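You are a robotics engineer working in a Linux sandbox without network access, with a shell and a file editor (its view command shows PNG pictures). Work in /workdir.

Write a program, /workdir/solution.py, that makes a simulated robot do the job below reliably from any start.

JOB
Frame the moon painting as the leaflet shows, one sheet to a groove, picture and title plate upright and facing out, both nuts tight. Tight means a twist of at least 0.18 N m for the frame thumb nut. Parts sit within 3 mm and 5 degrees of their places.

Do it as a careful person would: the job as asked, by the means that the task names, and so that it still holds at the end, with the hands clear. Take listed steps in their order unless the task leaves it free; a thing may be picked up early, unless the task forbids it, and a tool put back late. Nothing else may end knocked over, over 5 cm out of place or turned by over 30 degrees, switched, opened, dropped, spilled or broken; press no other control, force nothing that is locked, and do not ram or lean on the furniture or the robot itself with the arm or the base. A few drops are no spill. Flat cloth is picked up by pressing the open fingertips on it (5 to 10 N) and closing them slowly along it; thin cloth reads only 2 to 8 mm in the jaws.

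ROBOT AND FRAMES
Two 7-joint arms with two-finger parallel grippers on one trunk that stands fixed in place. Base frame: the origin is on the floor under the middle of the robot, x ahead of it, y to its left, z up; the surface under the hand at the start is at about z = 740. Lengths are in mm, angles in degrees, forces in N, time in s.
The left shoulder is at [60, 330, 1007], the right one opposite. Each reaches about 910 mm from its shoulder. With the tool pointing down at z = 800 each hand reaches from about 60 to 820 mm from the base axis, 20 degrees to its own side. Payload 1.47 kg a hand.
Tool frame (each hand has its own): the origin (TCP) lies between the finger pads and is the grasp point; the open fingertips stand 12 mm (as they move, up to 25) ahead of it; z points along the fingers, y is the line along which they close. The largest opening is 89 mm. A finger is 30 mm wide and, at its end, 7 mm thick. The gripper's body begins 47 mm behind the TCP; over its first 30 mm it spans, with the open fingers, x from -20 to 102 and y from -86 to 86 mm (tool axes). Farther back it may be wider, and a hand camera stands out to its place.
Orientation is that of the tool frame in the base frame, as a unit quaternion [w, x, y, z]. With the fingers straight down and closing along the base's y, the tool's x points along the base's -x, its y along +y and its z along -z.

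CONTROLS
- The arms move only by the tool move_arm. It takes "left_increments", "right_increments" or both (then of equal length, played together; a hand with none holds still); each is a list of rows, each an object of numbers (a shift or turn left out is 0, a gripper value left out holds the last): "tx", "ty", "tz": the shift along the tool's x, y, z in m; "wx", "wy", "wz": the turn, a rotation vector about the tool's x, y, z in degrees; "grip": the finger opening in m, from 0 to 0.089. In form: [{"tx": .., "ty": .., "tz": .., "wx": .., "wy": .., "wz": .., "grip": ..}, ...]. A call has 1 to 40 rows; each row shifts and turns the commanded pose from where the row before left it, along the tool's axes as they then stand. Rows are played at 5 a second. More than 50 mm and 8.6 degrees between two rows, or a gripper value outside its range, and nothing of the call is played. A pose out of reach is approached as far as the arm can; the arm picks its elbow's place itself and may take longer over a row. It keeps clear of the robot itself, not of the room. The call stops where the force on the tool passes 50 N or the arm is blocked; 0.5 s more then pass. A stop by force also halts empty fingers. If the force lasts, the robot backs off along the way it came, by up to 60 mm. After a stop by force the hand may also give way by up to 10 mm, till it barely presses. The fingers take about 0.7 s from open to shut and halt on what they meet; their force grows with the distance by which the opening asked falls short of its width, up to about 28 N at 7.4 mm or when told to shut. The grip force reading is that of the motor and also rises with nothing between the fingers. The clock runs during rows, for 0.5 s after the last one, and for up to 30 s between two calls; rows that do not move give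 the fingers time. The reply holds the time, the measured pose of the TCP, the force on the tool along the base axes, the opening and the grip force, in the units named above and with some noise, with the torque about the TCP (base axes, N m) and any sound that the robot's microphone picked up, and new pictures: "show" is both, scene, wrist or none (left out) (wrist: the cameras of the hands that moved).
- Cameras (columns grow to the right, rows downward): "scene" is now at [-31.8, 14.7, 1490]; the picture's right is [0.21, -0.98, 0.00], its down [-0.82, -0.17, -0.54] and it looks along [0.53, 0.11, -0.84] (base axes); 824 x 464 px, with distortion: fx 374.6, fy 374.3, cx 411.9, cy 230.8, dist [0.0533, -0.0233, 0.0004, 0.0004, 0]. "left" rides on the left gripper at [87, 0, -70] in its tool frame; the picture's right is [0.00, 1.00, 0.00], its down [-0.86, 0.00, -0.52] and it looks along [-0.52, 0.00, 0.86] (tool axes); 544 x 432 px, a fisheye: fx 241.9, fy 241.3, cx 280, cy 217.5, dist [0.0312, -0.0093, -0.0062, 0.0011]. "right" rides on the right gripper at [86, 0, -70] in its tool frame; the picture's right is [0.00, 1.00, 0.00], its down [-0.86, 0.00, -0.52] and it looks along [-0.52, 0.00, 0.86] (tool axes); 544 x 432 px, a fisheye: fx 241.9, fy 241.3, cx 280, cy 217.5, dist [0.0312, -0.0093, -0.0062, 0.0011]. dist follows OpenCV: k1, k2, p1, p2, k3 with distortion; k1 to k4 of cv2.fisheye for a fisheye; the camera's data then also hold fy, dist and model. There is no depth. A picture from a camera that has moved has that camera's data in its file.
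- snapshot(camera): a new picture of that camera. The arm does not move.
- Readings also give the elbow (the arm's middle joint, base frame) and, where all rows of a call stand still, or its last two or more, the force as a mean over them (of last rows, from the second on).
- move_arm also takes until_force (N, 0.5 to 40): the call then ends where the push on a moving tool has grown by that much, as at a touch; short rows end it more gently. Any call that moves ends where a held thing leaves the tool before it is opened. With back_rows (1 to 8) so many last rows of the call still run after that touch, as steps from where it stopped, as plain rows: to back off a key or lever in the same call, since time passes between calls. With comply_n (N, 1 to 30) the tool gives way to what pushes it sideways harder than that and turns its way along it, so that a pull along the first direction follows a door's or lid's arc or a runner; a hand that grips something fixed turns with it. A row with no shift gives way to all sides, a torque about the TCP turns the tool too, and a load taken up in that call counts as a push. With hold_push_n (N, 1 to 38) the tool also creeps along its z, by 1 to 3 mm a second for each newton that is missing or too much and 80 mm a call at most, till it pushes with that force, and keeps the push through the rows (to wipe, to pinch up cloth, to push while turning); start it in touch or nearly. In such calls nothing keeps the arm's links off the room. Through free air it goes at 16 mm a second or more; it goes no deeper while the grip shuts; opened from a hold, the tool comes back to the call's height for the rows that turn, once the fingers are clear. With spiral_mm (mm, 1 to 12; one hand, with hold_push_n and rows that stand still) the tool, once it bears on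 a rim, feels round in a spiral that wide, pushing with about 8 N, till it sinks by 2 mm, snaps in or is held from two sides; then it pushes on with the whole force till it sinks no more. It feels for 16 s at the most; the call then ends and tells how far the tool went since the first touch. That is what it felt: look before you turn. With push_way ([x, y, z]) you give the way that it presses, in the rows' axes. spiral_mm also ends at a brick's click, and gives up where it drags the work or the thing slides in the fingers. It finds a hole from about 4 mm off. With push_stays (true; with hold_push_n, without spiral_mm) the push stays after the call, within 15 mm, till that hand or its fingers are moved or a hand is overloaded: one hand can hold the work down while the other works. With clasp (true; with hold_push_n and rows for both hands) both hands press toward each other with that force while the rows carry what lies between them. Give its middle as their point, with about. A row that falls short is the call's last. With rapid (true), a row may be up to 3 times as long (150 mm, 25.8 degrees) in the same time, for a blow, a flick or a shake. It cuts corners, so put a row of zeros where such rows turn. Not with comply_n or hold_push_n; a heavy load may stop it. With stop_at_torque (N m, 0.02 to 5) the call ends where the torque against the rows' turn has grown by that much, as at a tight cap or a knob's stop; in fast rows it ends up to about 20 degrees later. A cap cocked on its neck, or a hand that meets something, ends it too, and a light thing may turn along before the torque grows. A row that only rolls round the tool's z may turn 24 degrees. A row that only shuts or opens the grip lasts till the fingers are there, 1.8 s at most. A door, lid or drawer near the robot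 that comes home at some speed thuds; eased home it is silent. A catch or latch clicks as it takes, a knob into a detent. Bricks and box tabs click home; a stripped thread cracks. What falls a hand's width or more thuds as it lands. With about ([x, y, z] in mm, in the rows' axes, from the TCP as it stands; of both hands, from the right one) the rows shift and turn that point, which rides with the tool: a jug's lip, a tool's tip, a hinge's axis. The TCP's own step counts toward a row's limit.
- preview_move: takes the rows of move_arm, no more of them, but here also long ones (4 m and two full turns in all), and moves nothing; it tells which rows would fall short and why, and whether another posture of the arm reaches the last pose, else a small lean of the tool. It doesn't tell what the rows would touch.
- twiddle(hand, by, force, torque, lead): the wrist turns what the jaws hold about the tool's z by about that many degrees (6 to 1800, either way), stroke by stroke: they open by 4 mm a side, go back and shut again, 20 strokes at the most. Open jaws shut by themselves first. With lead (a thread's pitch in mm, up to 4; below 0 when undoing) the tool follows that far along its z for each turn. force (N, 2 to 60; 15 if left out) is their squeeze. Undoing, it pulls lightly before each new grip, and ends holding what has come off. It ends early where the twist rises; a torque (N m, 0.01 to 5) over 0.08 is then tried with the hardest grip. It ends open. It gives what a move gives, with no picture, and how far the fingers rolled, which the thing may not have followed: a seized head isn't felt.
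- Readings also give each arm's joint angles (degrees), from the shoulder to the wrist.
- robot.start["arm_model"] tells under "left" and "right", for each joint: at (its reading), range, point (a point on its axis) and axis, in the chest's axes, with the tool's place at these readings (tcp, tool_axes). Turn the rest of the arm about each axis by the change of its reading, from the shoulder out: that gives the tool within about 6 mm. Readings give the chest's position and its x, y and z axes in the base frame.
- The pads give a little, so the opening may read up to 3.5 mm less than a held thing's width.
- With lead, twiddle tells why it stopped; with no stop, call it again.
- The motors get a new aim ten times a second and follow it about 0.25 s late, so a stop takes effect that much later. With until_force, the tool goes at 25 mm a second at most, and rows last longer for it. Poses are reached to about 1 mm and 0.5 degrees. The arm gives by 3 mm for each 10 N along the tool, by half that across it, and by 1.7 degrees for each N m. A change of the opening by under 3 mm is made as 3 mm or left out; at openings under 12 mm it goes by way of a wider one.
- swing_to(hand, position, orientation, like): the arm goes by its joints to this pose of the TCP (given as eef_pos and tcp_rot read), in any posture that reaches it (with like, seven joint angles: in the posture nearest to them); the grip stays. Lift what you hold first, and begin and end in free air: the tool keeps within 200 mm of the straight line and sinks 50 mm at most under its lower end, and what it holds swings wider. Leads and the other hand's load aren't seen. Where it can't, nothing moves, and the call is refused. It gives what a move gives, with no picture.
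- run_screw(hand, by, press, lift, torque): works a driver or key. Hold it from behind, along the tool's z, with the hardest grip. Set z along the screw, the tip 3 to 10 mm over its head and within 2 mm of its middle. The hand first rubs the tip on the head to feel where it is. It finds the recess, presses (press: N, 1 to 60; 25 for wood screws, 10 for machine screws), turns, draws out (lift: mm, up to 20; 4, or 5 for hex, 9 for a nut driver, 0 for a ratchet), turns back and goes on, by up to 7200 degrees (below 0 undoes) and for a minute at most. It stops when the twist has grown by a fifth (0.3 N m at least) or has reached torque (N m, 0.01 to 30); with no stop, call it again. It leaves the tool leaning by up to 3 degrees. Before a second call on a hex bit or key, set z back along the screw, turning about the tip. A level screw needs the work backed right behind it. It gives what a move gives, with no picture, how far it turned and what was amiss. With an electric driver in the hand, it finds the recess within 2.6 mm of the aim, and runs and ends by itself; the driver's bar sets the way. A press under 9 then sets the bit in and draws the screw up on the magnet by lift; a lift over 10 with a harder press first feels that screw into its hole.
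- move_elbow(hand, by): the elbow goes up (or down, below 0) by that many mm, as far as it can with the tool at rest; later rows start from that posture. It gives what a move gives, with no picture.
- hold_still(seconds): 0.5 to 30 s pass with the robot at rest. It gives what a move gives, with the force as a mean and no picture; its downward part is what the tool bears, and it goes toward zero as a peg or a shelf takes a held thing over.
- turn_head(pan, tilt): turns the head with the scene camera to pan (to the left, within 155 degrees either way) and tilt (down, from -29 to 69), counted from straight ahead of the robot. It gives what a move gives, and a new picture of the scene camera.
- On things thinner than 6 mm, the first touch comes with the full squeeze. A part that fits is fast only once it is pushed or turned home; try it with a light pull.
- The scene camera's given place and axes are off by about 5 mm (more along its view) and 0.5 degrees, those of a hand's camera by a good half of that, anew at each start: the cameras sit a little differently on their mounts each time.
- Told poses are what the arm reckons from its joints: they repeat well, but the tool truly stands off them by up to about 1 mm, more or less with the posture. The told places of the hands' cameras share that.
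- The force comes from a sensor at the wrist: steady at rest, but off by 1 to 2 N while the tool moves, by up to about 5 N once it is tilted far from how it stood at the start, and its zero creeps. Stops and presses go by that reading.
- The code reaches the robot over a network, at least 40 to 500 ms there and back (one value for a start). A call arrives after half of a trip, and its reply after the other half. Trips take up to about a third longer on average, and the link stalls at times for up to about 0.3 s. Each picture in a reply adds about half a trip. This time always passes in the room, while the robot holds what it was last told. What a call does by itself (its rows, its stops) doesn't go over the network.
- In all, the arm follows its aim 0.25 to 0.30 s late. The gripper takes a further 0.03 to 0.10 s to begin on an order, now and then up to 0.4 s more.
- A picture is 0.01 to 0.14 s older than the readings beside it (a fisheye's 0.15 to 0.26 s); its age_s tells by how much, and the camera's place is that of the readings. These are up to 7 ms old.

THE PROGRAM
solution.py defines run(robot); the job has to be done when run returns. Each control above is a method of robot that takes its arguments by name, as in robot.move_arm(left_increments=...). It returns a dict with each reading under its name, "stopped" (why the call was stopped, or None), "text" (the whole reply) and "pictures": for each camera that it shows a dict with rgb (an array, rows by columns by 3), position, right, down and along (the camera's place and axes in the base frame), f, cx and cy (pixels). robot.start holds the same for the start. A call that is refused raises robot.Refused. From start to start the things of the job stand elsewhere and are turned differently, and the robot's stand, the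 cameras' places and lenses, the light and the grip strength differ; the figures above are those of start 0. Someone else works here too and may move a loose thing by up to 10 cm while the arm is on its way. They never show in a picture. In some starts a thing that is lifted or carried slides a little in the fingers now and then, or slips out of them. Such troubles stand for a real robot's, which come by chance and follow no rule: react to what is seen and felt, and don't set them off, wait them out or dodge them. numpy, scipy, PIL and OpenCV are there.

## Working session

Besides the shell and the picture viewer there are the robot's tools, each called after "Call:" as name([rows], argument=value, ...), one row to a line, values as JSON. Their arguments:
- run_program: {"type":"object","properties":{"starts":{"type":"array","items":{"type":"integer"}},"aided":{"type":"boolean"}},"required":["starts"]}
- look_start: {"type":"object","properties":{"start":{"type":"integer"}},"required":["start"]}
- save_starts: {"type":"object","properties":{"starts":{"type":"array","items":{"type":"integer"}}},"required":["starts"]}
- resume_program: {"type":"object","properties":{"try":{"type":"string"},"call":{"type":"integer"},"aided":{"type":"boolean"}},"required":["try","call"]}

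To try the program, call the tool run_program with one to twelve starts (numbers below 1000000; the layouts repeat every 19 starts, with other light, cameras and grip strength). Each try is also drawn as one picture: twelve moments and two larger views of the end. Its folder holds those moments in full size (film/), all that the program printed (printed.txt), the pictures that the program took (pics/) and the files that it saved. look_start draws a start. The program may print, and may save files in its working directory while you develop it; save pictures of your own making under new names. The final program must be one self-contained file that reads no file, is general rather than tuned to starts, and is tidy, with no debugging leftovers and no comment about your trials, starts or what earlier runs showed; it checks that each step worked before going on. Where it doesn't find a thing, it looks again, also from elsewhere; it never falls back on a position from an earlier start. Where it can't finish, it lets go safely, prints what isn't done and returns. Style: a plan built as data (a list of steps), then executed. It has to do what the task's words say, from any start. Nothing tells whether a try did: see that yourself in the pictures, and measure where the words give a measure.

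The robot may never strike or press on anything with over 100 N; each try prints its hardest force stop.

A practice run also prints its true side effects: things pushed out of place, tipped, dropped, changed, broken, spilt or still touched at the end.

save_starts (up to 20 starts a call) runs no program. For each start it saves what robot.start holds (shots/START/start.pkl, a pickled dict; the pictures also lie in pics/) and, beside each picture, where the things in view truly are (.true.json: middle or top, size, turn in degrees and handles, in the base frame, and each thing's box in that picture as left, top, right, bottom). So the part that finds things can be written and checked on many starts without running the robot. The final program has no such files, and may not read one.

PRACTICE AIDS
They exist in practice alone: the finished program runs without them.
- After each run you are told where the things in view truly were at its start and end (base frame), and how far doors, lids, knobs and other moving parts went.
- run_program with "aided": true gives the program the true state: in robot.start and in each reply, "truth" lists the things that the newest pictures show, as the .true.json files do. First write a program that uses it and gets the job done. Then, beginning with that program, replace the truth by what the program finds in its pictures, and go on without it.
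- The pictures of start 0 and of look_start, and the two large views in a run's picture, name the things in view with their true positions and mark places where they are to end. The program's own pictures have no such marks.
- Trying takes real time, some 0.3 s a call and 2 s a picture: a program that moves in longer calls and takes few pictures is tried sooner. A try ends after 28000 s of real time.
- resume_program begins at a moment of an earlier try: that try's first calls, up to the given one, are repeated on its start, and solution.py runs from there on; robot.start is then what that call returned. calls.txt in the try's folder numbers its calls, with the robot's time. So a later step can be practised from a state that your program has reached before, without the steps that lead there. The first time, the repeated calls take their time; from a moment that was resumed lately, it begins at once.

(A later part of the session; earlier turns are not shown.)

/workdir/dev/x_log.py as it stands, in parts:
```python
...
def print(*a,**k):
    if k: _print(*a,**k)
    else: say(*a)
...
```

Call:
run_program(starts=[103,104,105,106,107,108,109,110,111,112,113,114])

```text
start 103: the program ran to its end; ended at 1156 s after 450 calls; force stops 0; side effects: none; picture: runs/043_start103/film.png
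truly, at the start (base frame, mm): frame foot middle [412.0, 159.0, 829.0], turned -90.0 degrees; grooved frame side middle [240.0, 359.0, 808.0], turned -53.0 degrees; grooved frame side middle [598.0, 91.0, 762.0], turned -116.0 degrees; backing board middle [438.0, 449.0, 808.0], turned -90.0 degrees; moon painting middle [340.0, -131.0, 808.0], turned -90.0 degrees; window mount middle [338.0, 449.0, 808.0], turned -90.0 degrees; acrylic pane middle [445.0, -131.0, 808.0], turned -90.0 degrees; frame top rail middle [299.0, 167.0, 759.0], turned -109.0 degrees; title plate middle [267.0, -32.0, 767.0], turned -90.0 degrees; frame thumb nut middle [342.0, 315.0, 759.0], turned -112.0 degrees; frame thumb nut middle [529.0, 256.0, 759.0], turned 143.0 degrees; picture frame board middle [382.0, 159.0, 757.0], turned -90.0 degrees; picture frame leaflet middle [734.0, 171.0, 873.0], turned -80.0 degrees
truly, at the end (base frame, mm): frame foot middle [410.0, 163.0, 829.0], turned -89.0 degrees; grooved frame side middle [417.0, 245.0, 824.0], turned -89.0 degrees; grooved frame side middle [418.0, 82.0, 824.0], turned 91.0 degrees; moon painting middle [420.0, 163.0, 826.0], turned -89.0 degrees; window mount middle [414.0, 163.0, 826.0], turned -90.0 degrees; acrylic pane middle [408.0, 163.0, 826.0], turned -89.0 degrees; frame top rail middle [417.0, 163.0, 887.0], turned 91.0 degrees; title plate middle [378.0, 163.0, 779.0], turned -89.0 degrees; frame thumb nut middle [417.0, 247.0, 901.0], turned -127.0 degrees; frame thumb nut middle [419.0, 80.0, 901.0], turned 125.0 degrees

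start 104: the program ran to its end; ended at 968 s after 319 calls; force stops 0; side effects: none; picture: runs/043_start104/film.png
truly, at the start (base frame, mm): frame foot middle [520.0, 135.0, 829.0], turned -93.0 degrees; grooved frame side middle [396.0, 353.0, 808.0], turned 33.0 degrees; grooved frame side middle [614.0, 14.0, 808.0], turned -39.0 degrees; backing board middle [560.0, 424.0, 808.0], turned -93.0 degrees; moon painting middle [434.0, -151.0, 808.0], turned -93.0 degrees; window mount middle [460.0, 428.0, 808.0], turned -93.0 degrees; acrylic pane middle [540.0, -156.0, 808.0], turned -93.0 degrees; frame top rail middle [405.0, 140.0, 759.0], turned -93.0 degrees; title plate middle [367.0, -48.0, 767.0], turned -93.0 degrees; frame thumb nut middle [471.0, 289.0, 759.0], turned 88.0 degrees; frame thumb nut middle [325.0, -22.0, 759.0], turned 128.0 degrees; picture frame board middle [490.0, 137.0, 757.0], turned -93.0 degrees
truly, at the end (base frame, mm): frame foot middle [522.0, 136.0, 829.0], turned -93.0 degrees; grooved frame side middle [535.0, 217.0, 824.0], turned -94.0 degrees; grooved frame side middle [525.0, 54.0, 824.0], turned 86.0 degrees; moon painting middle [533.0, 136.0, 826.0], turned -94.0 degrees; window mount middle [527.0, 136.0, 826.0], turned -94.0 degrees; acrylic pane middle [521.0, 137.0, 826.0], turned -94.0 degrees; frame top rail middle [530.0, 136.0, 887.0], turned -94.0 degrees; title plate middle [490.0, 138.0, 779.0], turned -93.0 degrees; frame thumb nut middle [525.0, 52.0, 901.0], turned 129.0 degrees; frame thumb nut middle [535.0, 219.0, 901.0], turned 106.0 degrees

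start 105: the program ran to its end; ended at 1133 s after 414 calls; force stops 0; side effects: none; picture: runs/043_start105/film.png
truly, at the start (base frame, mm): frame foot middle [513.0, 130.0, 829.0], turned -91.0 degrees; grooved frame side middle [604.0, 241.0, 808.0], turned 31.0 degrees; grooved frame side middle [376.0, 23.0, 808.0], turned 128.0 degrees; backing board middle [545.0, 420.0, 808.0], turned -91.0 degrees; moon painting middle [435.0, -158.0, 808.0], turned -91.0 degrees; window mount middle [445.0, 422.0, 808.0], turned -91.0 degrees; acrylic pane middle [541.0, -160.0, 808.0], turned -91.0 degrees; frame top rail middle [392.0, 168.0, 759.0], turned 67.0 degrees; title plate middle [365.0, -57.0, 767.0], turned -91.0 degrees; frame thumb nut middle [510.0, 270.0, 759.0], turned -17.0 degrees; frame thumb nut middle [506.0, -25.0, 759.0], turned -106.0 degrees; picture frame board middle [483.0, 131.0, 757.0], turned -91.0 degrees; picture frame leaflet middle [764.0, 131.0, 873.0], turned -91.0 degrees
truly, at the end (base frame, mm): frame foot middle [514.0, 131.0, 829.0], turned -92.0 degrees; grooved frame side middle [520.0, 49.0, 824.0], turned 88.0 degrees; grooved frame side middle [525.0, 212.0, 824.0], turned -93.0 degrees; moon painting middle [525.0, 130.0, 826.0], turned -92.0 degrees; window mount middle [519.0, 131.0, 826.0], turned -92.0 degrees; acrylic pane middle [512.0, 131.0, 826.0], turned -92.0 degrees; frame top rail middle [523.0, 130.0, 887.0], turned 88.0 degrees; title plate middle [482.0, 132.0, 779.0], turned -92.0 degrees; frame thumb nut middle [520.0, 47.0, 901.0], turned -64.0 degrees; frame thumb nut middle [525.0, 214.0, 901.0], turned -97.0 degrees
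left nut: the nut is not where it was; looking again.

start 106: the program ran to its end; ended at 910 s after 311 calls; force stops 0; side effects: none; picture: runs/043_start106/film.png
truly, at the start (base frame, mm): frame foot middle [526.0, 263.0, 829.0], turned -89.0 degrees; grooved frame side middle [550.0, 104.0, 808.0], turned -134.0 degrees; grooved frame side middle [346.0, 231.0, 808.0], turned -102.0 degrees; backing board middle [549.0, 554.0, 808.0], turned -89.0 degrees; moon painting middle [457.0, -27.0, 808.0], turned -89.0 degrees; window mount middle [449.0, 553.0, 808.0], turned -89.0 degrees; acrylic pane middle [562.0, -26.0, 808.0], turned -89.0 degrees; frame top rail middle [411.0, 262.0, 759.0], turned -89.0 degrees; title plate middle [383.0, 72.0, 767.0], turned -89.0 degrees; frame thumb nut middle [417.0, 426.0, 759.0], turned 162.0 degrees; frame thumb nut middle [628.0, 182.0, 759.0], turned 41.0 degrees; picture frame board middle [496.0, 263.0, 757.0], turned -89.0 degrees; picture frame leaflet middle [822.0, 331.0, 873.0], turned -80.0 degrees
truly, at the end (base frame, mm): frame foot middle [526.0, 263.0, 829.0], turned -90.0 degrees; grooved frame side middle [535.0, 182.0, 824.0], turned 90.0 degrees; grooved frame side middle [534.0, 345.0, 824.0], turned -90.0 degrees; moon painting middle [538.0, 264.0, 826.0], turned -90.0 degrees; window mount middle [531.0, 263.0, 826.0], turned -90.0 degrees; acrylic pane middle [524.0, 263.0, 826.0], turned -90.0 degrees; frame top rail middle [535.0, 264.0, 887.0], turned 90.0 degrees; title plate middle [494.0, 263.0, 779.0], turned -90.0 degrees; frame thumb nut middle [534.0, 347.0, 901.0], turned -121.0 degrees; frame thumb nut middle [534.0, 180.0, 901.0], turned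 19.0 degrees

start 107: the program ran to its end; ended at 981 s after 360 calls; force stops 0; side effects: none; picture: runs/043_start107/film.png
truly, at the start (base frame, mm): frame foot middle [410.0, 253.0, 829.0], turned -91.0 degrees; grooved frame side middle [238.0, 380.0, 808.0], turned -91.0 degrees; grooved frame side middle [527.0, 295.0, 808.0], turned -107.0 degrees; backing board middle [443.0, 543.0, 808.0], turned -91.0 degrees; moon painting middle [332.0, -35.0, 808.0], turned -91.0 degrees; window mount middle [343.0, 545.0, 808.0], turned -91.0 degrees; acrylic pane middle [437.0, -37.0, 808.0], turned -91.0 degrees; frame top rail middle [295.0, 255.0, 759.0], turned -91.0 degrees; title plate middle [262.0, 66.0, 767.0], turned -91.0 degrees; frame thumb nut middle [389.0, 433.0, 759.0], turned 12.0 degrees; frame thumb nut middle [517.0, 218.0, 759.0], turned 127.0 degrees; picture frame board middle [380.0, 254.0, 757.0], turned -91.0 degrees; picture frame leaflet middle [707.0, 149.0, 873.0], turned -78.0 degrees
truly, at the end (base frame, mm): frame foot middle [414.0, 248.0, 829.0], turned -92.0 degrees; grooved frame side middle [424.0, 329.0, 824.0], turned -92.0 degrees; grooved frame side middle [419.0, 166.0, 824.0], turned 88.0 degrees; moon painting middle [425.0, 248.0, 826.0], turned -92.0 degrees; window mount middle [418.0, 248.0, 826.0], turned -92.0 degrees; acrylic pane middle [412.0, 248.0, 826.0], turned -91.0 degrees; frame top rail middle [421.0, 249.0, 887.0], turned -92.0 degrees; title plate middle [382.0, 249.0, 779.0], turned -91.0 degrees; frame thumb nut middle [424.0, 331.0, 901.0], turned 171.0 degrees; frame thumb nut middle [419.0, 164.0, 901.0], turned -154.0 degrees
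right nut: the nut is not where it was; looking again.

start 108: the program ran to its end; ended at 898 s after 307 calls; force stops 0; side effects: none; picture: runs/043_start108/film.png
truly, at the start (base frame, mm): frame foot middle [423.0, 168.0, 829.0], turned -91.0 degrees; grooved frame side middle [538.0, 200.0, 808.0], turned -111.0 degrees; grooved frame side middle [501.0, 118.0, 808.0], turned -35.0 degrees; backing board middle [456.0, 457.0, 808.0], turned -91.0 degrees; moon painting middle [343.0, -121.0, 808.0], turned -91.0 degrees; window mount middle [356.0, 459.0, 808.0], turned -91.0 degrees; acrylic pane middle [449.0, -123.0, 808.0], turned -91.0 degrees; frame top rail middle [308.0, 170.0, 759.0], turned -91.0 degrees; title plate middle [274.0, -19.0, 767.0], turned -91.0 degrees; frame thumb nut middle [376.0, 334.0, 759.0], turned -91.0 degrees; frame thumb nut middle [245.0, 230.0, 759.0], turned 141.0 degrees; picture frame board middle [393.0, 168.0, 757.0], turned -91.0 degrees; picture frame leaflet middle [712.0, 218.0, 873.0], turned -93.0 degrees
truly, at the end (base frame, mm): frame foot middle [423.0, 167.0, 829.0], turned -91.0 degrees; grooved frame side middle [429.0, 85.0, 824.0], turned 89.0 degrees; grooved frame side middle [433.0, 248.0, 824.0], turned -91.0 degrees; moon painting middle [434.0, 166.0, 826.0], turned -91.0 degrees; window mount middle [428.0, 166.0, 826.0], turned -92.0 degrees; acrylic pane middle [422.0, 166.0, 826.0], turned -91.0 degrees; frame top rail middle [431.0, 167.0, 887.0], turned -91.0 degrees; title plate middle [391.0, 168.0, 779.0], turned -91.0 degrees; frame thumb nut middle [429.0, 83.0, 901.0], turned -108.0 degrees; frame thumb nut middle [433.0, 250.0, 901.0], turned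 -147.0 degrees

start 109: the program ran to its end; ended at 1029 s after 325 calls; force stops 0; side effects: none; picture: runs/043_start109/film.png
truly, at the start (base frame, mm): frame foot middle [415.0, 104.0, 829.0], turned -90.0 degrees; grooved frame side middle [498.0, 385.0, 808.0], turned -120.0 degrees; grooved frame side middle [393.0, -64.0, 808.0], turned -113.0 degrees; backing board middle [443.0, 394.0, 808.0], turned -90.0 degrees; moon painting middle [342.0, -186.0, 808.0], turned -90.0 degrees; window mount middle [343.0, 394.0, 808.0], turned -90.0 degrees; acrylic pane middle [447.0, -186.0, 808.0], turned -90.0 degrees; frame top rail middle [294.0, 64.0, 759.0], turned -97.0 degrees; title plate middle [270.0, -86.0, 767.0], turned -90.0 degrees; frame thumb nut middle [316.0, 195.0, 759.0], turned 134.0 degrees; frame thumb nut middle [531.0, 95.0, 759.0], turned -118.0 degrees; picture frame board middle [385.0, 104.0, 757.0], turned -90.0 degrees; picture frame leaflet middle [699.0, 115.0, 873.0], turned -96.0 degrees
truly, at the end (base frame, mm): frame foot middle [416.0, 105.0, 829.0], turned -91.0 degrees; grooved frame side middle [423.0, 23.0, 824.0], turned 89.0 degrees; grooved frame side middle [425.0, 186.0, 824.0], turned -91.0 degrees; moon painting middle [427.0, 104.0, 826.0], turned -91.0 degrees; window mount middle [421.0, 105.0, 826.0], turned -91.0 degrees; acrylic pane middle [414.0, 104.0, 826.0], turned -91.0 degrees; frame top rail middle [425.0, 104.0, 887.0], turned -91.0 degrees; title plate middle [384.0, 105.0, 779.0], turned -90.0 degrees; frame thumb nut middle [425.0, 188.0, 901.0], turned 122.0 degrees; frame thumb nut middle [424.0, 21.0, 901.0], turned -132.0 degrees

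start 110: the program ran to its end; ended at 1103 s after 387 calls; force stops 0; side effects: none; picture: runs/043_start110/film.png
truly, at the start (base frame, mm): frame foot middle [470.0, 101.0, 829.0], turned -88.0 degrees; grooved frame side middle [335.0, 397.0, 808.0], turned -164.0 degrees; grooved frame side middle [293.0, 10.0, 808.0], turned 100.0 degrees; backing board middle [487.0, 392.0, 808.0], turned -88.0 degrees; moon painting middle [407.0, -192.0, 808.0], turned -88.0 degrees; window mount middle [387.0, 388.0, 808.0], turned -88.0 degrees; acrylic pane middle [513.0, -188.0, 808.0], turned -88.0 degrees; frame top rail middle [350.0, 130.0, 759.0], turned 91.0 degrees; title plate middle [332.0, -94.0, 767.0], turned -88.0 degrees; frame thumb nut middle [453.0, 257.0, 759.0], turned 9.0 degrees; frame thumb nut middle [412.0, -43.0, 759.0], turned 63.0 degrees; picture frame board middle [440.0, 100.0, 757.0], turned -88.0 degrees; picture frame leaflet middle [742.0, 66.0, 873.0], turned -90.0 degrees
truly, at the end (base frame, mm): frame foot middle [469.0, 99.0, 829.0], turned -89.0 degrees; grooved frame side middle [475.0, 181.0, 824.0], turned -89.0 degrees; grooved frame side middle [479.0, 18.0, 824.0], turned 92.0 degrees; moon painting middle [481.0, 100.0, 826.0], turned -89.0 degrees; window mount middle [475.0, 99.0, 826.0], turned -89.0 degrees; acrylic pane middle [468.0, 100.0, 826.0], turned -89.0 degrees; frame top rail middle [478.0, 100.0, 887.0], turned 91.0 degrees; title plate middle [437.0, 99.0, 779.0], turned -88.0 degrees; frame thumb nut middle [475.0, 183.0, 901.0], turned -9.0 degrees; frame thumb nut middle [480.0, 16.0, 901.0], turned -14.0 degrees
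title plate: it slipped out of the left hand; looking again.

start 111: the program ran to its end; ended at 1574 s after 517 calls; force stops 0; side effects: none; picture: runs/043_start111/film.png
truly, at the start (base frame, mm): frame foot middle [515.0, 110.0, 829.0], turned -90.0 degrees; grooved frame side middle [720.0, -72.0, 758.0], turned -97.0 degrees; grooved frame side middle [634.0, 207.0, 808.0], turned -100.0 degrees; backing board middle [542.0, 400.0, 808.0], turned -90.0 degrees; moon painting middle [442.0, -180.0, 808.0], turned -90.0 degrees; window mount middle [442.0, 400.0, 808.0], turned -90.0 degrees; acrylic pane middle [547.0, -180.0, 808.0], turned -90.0 degrees; frame top rail middle [392.0, 63.0, 759.0], turned -68.0 degrees; title plate middle [370.0, -80.0, 767.0], turned -90.0 degrees; frame thumb nut middle [376.0, 276.0, 759.0], turned 80.0 degrees; frame thumb nut middle [313.0, 215.0, 750.0], turned 16.0 degrees; picture frame board middle [485.0, 110.0, 757.0], turned -90.0 degrees; picture frame leaflet middle [780.0, 217.0, 873.0], turned -87.0 degrees
truly, at the end (base frame, mm): frame foot middle [515.0, 111.0, 829.0], turned -90.0 degrees; grooved frame side middle [523.0, 29.0, 824.0], turned 90.0 degrees; grooved frame side middle [524.0, 193.0, 824.0], turned -91.0 degrees; moon painting middle [527.0, 110.0, 826.0], turned -90.0 degrees; window mount middle [521.0, 110.0, 826.0], turned -90.0 degrees; acrylic pane middle [513.0, 112.0, 826.0], turned -90.0 degrees; frame top rail middle [523.0, 111.0, 887.0], turned -90.0 degrees; title plate middle [484.0, 112.0, 779.0], turned -90.0 degrees; frame thumb nut middle [524.0, 195.0, 901.0], turned 33.0 degrees; frame thumb nut middle [523.0, 28.0, 901.0], turned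 50.0 degrees
left side: the side is not where it was; looking again.

start 112: the program ran to its end; ended at 981 s after 307 calls; force stops 0; side effects: none; picture: runs/043_start112/film.png
truly, at the start (base frame, mm): frame foot middle [470.0, 149.0, 829.0], turned -90.0 degrees; grooved frame side middle [580.0, 404.0, 808.0], turned -59.0 degrees; grooved frame side middle [581.0, 161.0, 808.0], turned -143.0 degrees; backing board middle [495.0, 439.0, 808.0], turned -90.0 degrees; moon painting middle [400.0, -142.0, 808.0], turned -90.0 degrees; window mount middle [395.0, 438.0, 808.0], turned -90.0 degrees; acrylic pane middle [505.0, -141.0, 808.0], turned -90.0 degrees; frame top rail middle [352.0, 134.0, 759.0], turned 104.0 degrees; title plate middle [327.0, -42.0, 767.0], turned -90.0 degrees; frame thumb nut middle [371.0, 324.0, 759.0], turned 23.0 degrees; frame thumb nut middle [382.0, -26.0, 759.0], turned 144.0 degrees; picture frame board middle [440.0, 149.0, 757.0], turned -90.0 degrees; picture frame leaflet middle [778.0, 148.0, 873.0], turned -79.0 degrees
truly, at the end (base frame, mm): frame foot middle [470.0, 150.0, 829.0], turned -90.0 degrees; grooved frame side middle [478.0, 231.0, 824.0], turned -90.0 degrees; grooved frame side middle [478.0, 68.0, 824.0], turned 90.0 degrees; moon painting middle [482.0, 150.0, 826.0], turned -90.0 degrees; window mount middle [475.0, 150.0, 826.0], turned -90.0 degrees; acrylic pane middle [469.0, 149.0, 826.0], turned -90.0 degrees; frame top rail middle [478.0, 150.0, 887.0], turned 90.0 degrees; title plate middle [438.0, 149.0, 779.0], turned -89.0 degrees; frame thumb nut middle [478.0, 233.0, 901.0], turned -1.0 degrees; frame thumb nut middle [478.0, 66.0,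 901.0], turned -68.0 degrees

start 113: the program ran to its end; ended at 1105 s after 323 calls; force stops 0; side effects: none; picture: runs/043_start113/film.png
truly, at the start (base frame, mm): frame foot middle [513.0, 141.0, 829.0], turned -90.0 degrees; grooved frame side middle [332.0, 396.0, 808.0], turned 31.0 degrees; grooved frame side middle [620.0, 94.0, 808.0], turned 133.0 degrees; backing board middle [539.0, 431.0, 808.0], turned -90.0 degrees; moon painting middle [441.0, -149.0, 808.0], turned -90.0 degrees; window mount middle [440.0, 431.0, 808.0], turned -90.0 degrees; acrylic pane middle [546.0, -149.0, 808.0], turned -90.0 degrees; frame top rail middle [374.0, 110.0, 759.0], turned 85.0 degrees; title plate middle [369.0, -49.0, 767.0], turned -90.0 degrees; frame thumb nut middle [391.0, 313.0, 759.0], turned 27.0 degrees; frame thumb nut middle [616.0, -14.0, 759.0], turned 121.0 degrees; picture frame board middle [483.0, 141.0, 757.0], turned -90.0 degrees; picture frame leaflet middle [808.0, 111.0, 873.0], turned -87.0 degrees
truly, at the end (base frame, mm): frame foot middle [515.0, 141.0, 829.0], turned -91.0 degrees; grooved frame side middle [524.0, 222.0, 824.0], turned -91.0 degrees; grooved frame side middle [522.0, 59.0, 824.0], turned 89.0 degrees; moon painting middle [526.0, 142.0, 826.0], turned -91.0 degrees; window mount middle [520.0, 141.0, 826.0], turned -91.0 degrees; acrylic pane middle [513.0, 141.0, 826.0], turned -91.0 degrees; frame top rail middle [523.0, 140.0, 887.0], turned 89.0 degrees; title plate middle [483.0, 142.0, 779.0], turned -91.0 degrees; frame thumb nut middle [524.0, 224.0, 901.0], turned 2.0 degrees; frame thumb nut middle [522.0, 57.0, 901.0], turned 93.0 degrees

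start 114: the program ran to its end; ended at 1268 s after 464 calls; force stops 0; side effects: none; picture: runs/043_start114/film.png
truly, at the start (base frame, mm): frame foot middle [422.0, 89.0, 829.0], turned -89.0 degrees; grooved frame side middle [595.0, 52.0, 791.0], turned 90.0 degrees; grooved frame side middle [597.0, -87.0, 789.0], turned 1.0 degrees; backing board middle [445.0, 379.0, 808.0], turned -89.0 degrees; moon painting middle [352.0, -202.0, 808.0], turned -89.0 degrees; window mount middle [345.0, 378.0, 808.0], turned -89.0 degrees; acrylic pane middle [458.0, -201.0, 808.0], turned -89.0 degrees; frame top rail middle [283.0, 79.0, 759.0], turned 92.0 degrees; title plate middle [279.0, -103.0, 767.0], turned -89.0 degrees; frame thumb nut middle [318.0, 220.0, 759.0], turned 105.0 degrees; frame thumb nut middle [487.0, -102.0, 759.0], turned 19.0 degrees; picture frame board middle [392.0, 88.0, 757.0], turned -89.0 degrees; picture frame leaflet middle [710.0, 122.0, 873.0], turned -93.0 degrees
truly, at the end (base frame, mm): frame foot middle [423.0, 96.0, 829.0], turned -89.0 degrees; grooved frame side middle [430.0, 178.0, 824.0], turned -89.0 degrees; grooved frame side middle [431.0, 15.0, 824.0], turned 90.0 degrees; moon painting middle [434.0, 96.0, 826.0], turned -89.0 degrees; window mount middle [428.0, 96.0, 826.0], turned -89.0 degrees; acrylic pane middle [421.0, 95.0, 826.0], turned -89.0 degrees; frame top rail middle [431.0, 96.0, 887.0], turned 91.0 degrees; title plate middle [391.0, 95.0, 779.0], turned -89.0 degrees; frame thumb nut middle [430.0, 180.0, 901.0], turned 90.0 degrees; frame thumb nut middle [432.0, 13.0, 901.0], turned 4.0 degrees
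right nut: the nut is not where it was; looking again.
```

```bash
cd /workdir && ls runs/043_start110 runs/043_start110/film; ls runs/043_start110/pics | tail -4; cat runs/043_start110/printed.txt; python3 - <<'EOF'
import glob,cv2,numpy as np
ims=[]
for d in sorted(glob.glob('/workdir/runs/043_start*')):
    f=sorted(glob.glob(d+'/pics/*.png'))[-1];im=cv2.imread(f);print(f[14:],im.shape)
    im=cv2.resize(im[20:330,90:470],None,fx=1.05,fy=1.05,interpolation=cv2.INTER_CUBIC);cv2.putText(im,d[-3:],(4,20),0,0.7,(0,0,255),2);ims.append(im)
cv2.imwrite('/tmp/ends.png',np.vstack([np.hstack(ims[i:i+4]) for i in (0,4,8)]))
EOF
```

```text
runs/043_start110:
calls.txt
film
film.png
pics
printed.txt
solution.py

runs/043_start110/film:
00_0s.png
01_22s.png
02_61s.png
03_106s.png
04_154s.png
05_192s.png
06_266s.png
07_336s.png
08_557s.png
09_794s.png
10_1038s.png
11_1103s.png
429_left.json
429_left.png
434_left.json
434_left.png
title plate: it slipped out of the left hand; looking again.
043_start103/pics/498_right.png (432, 544, 3)
043_start104/pics/366_right.png (432, 544, 3)
043_start105/pics/464_right.png (432, 544, 3)
043_start106/pics/353_right.png (432, 544, 3)
043_start107/pics/404_right.png (432, 544, 3)
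043_start108/pics/351_right.png (432, 544, 3)
043_start109/pics/373_right.png (432, 544, 3)
043_start110/pics/434_left.png (432, 544, 3)
043_start111/pics/569_right.png (432, 544, 3)
043_start112/pics/353_right.png (432, 544, 3)
043_start113/pics/369_right.png (432, 544, 3)
043_start114/pics/516_left.png (432, 544, 3)
```

View /tmp/ends.png

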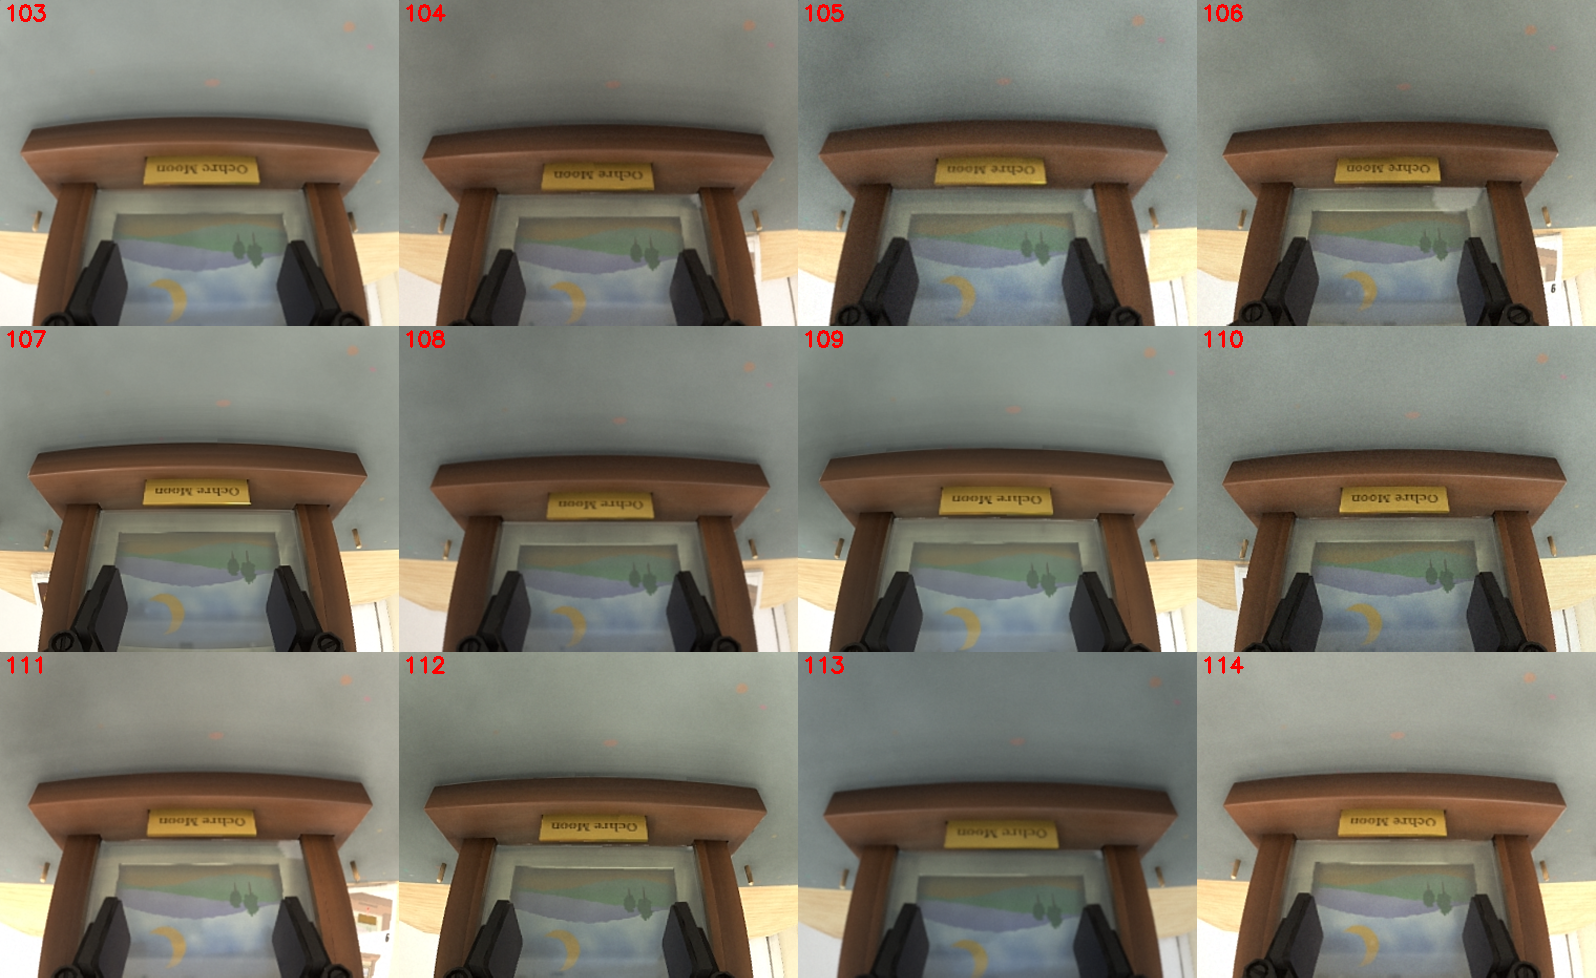

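```bash
cd /workdir && wc -l solution.py && md5sum solution.py && grep -n "open(\|import \|np.load\|imwrite\|imread\|truth\|start0\|debug\|DEBUG" solution.py | head -30; ls runs | tail -15; df -h /workdir | tail -1
```

```text
2330 solution.py
666237d5c03fd9463234d5a53d1f6362  solution.py
8:import functools
9:import itertools
11:import cv2
12:import numpy as np
13:from scipy import ndimage
14:from scipy.spatial.transform import Rotation
042_start97
042_start98
042_start99
043_start103
043_start104
043_start105
043_start106
043_start107
043_start108
043_start109
043_start110
043_start111
043_start112
043_start113
043_start114
/dev/vda        252G   12G   70G  15% /
```

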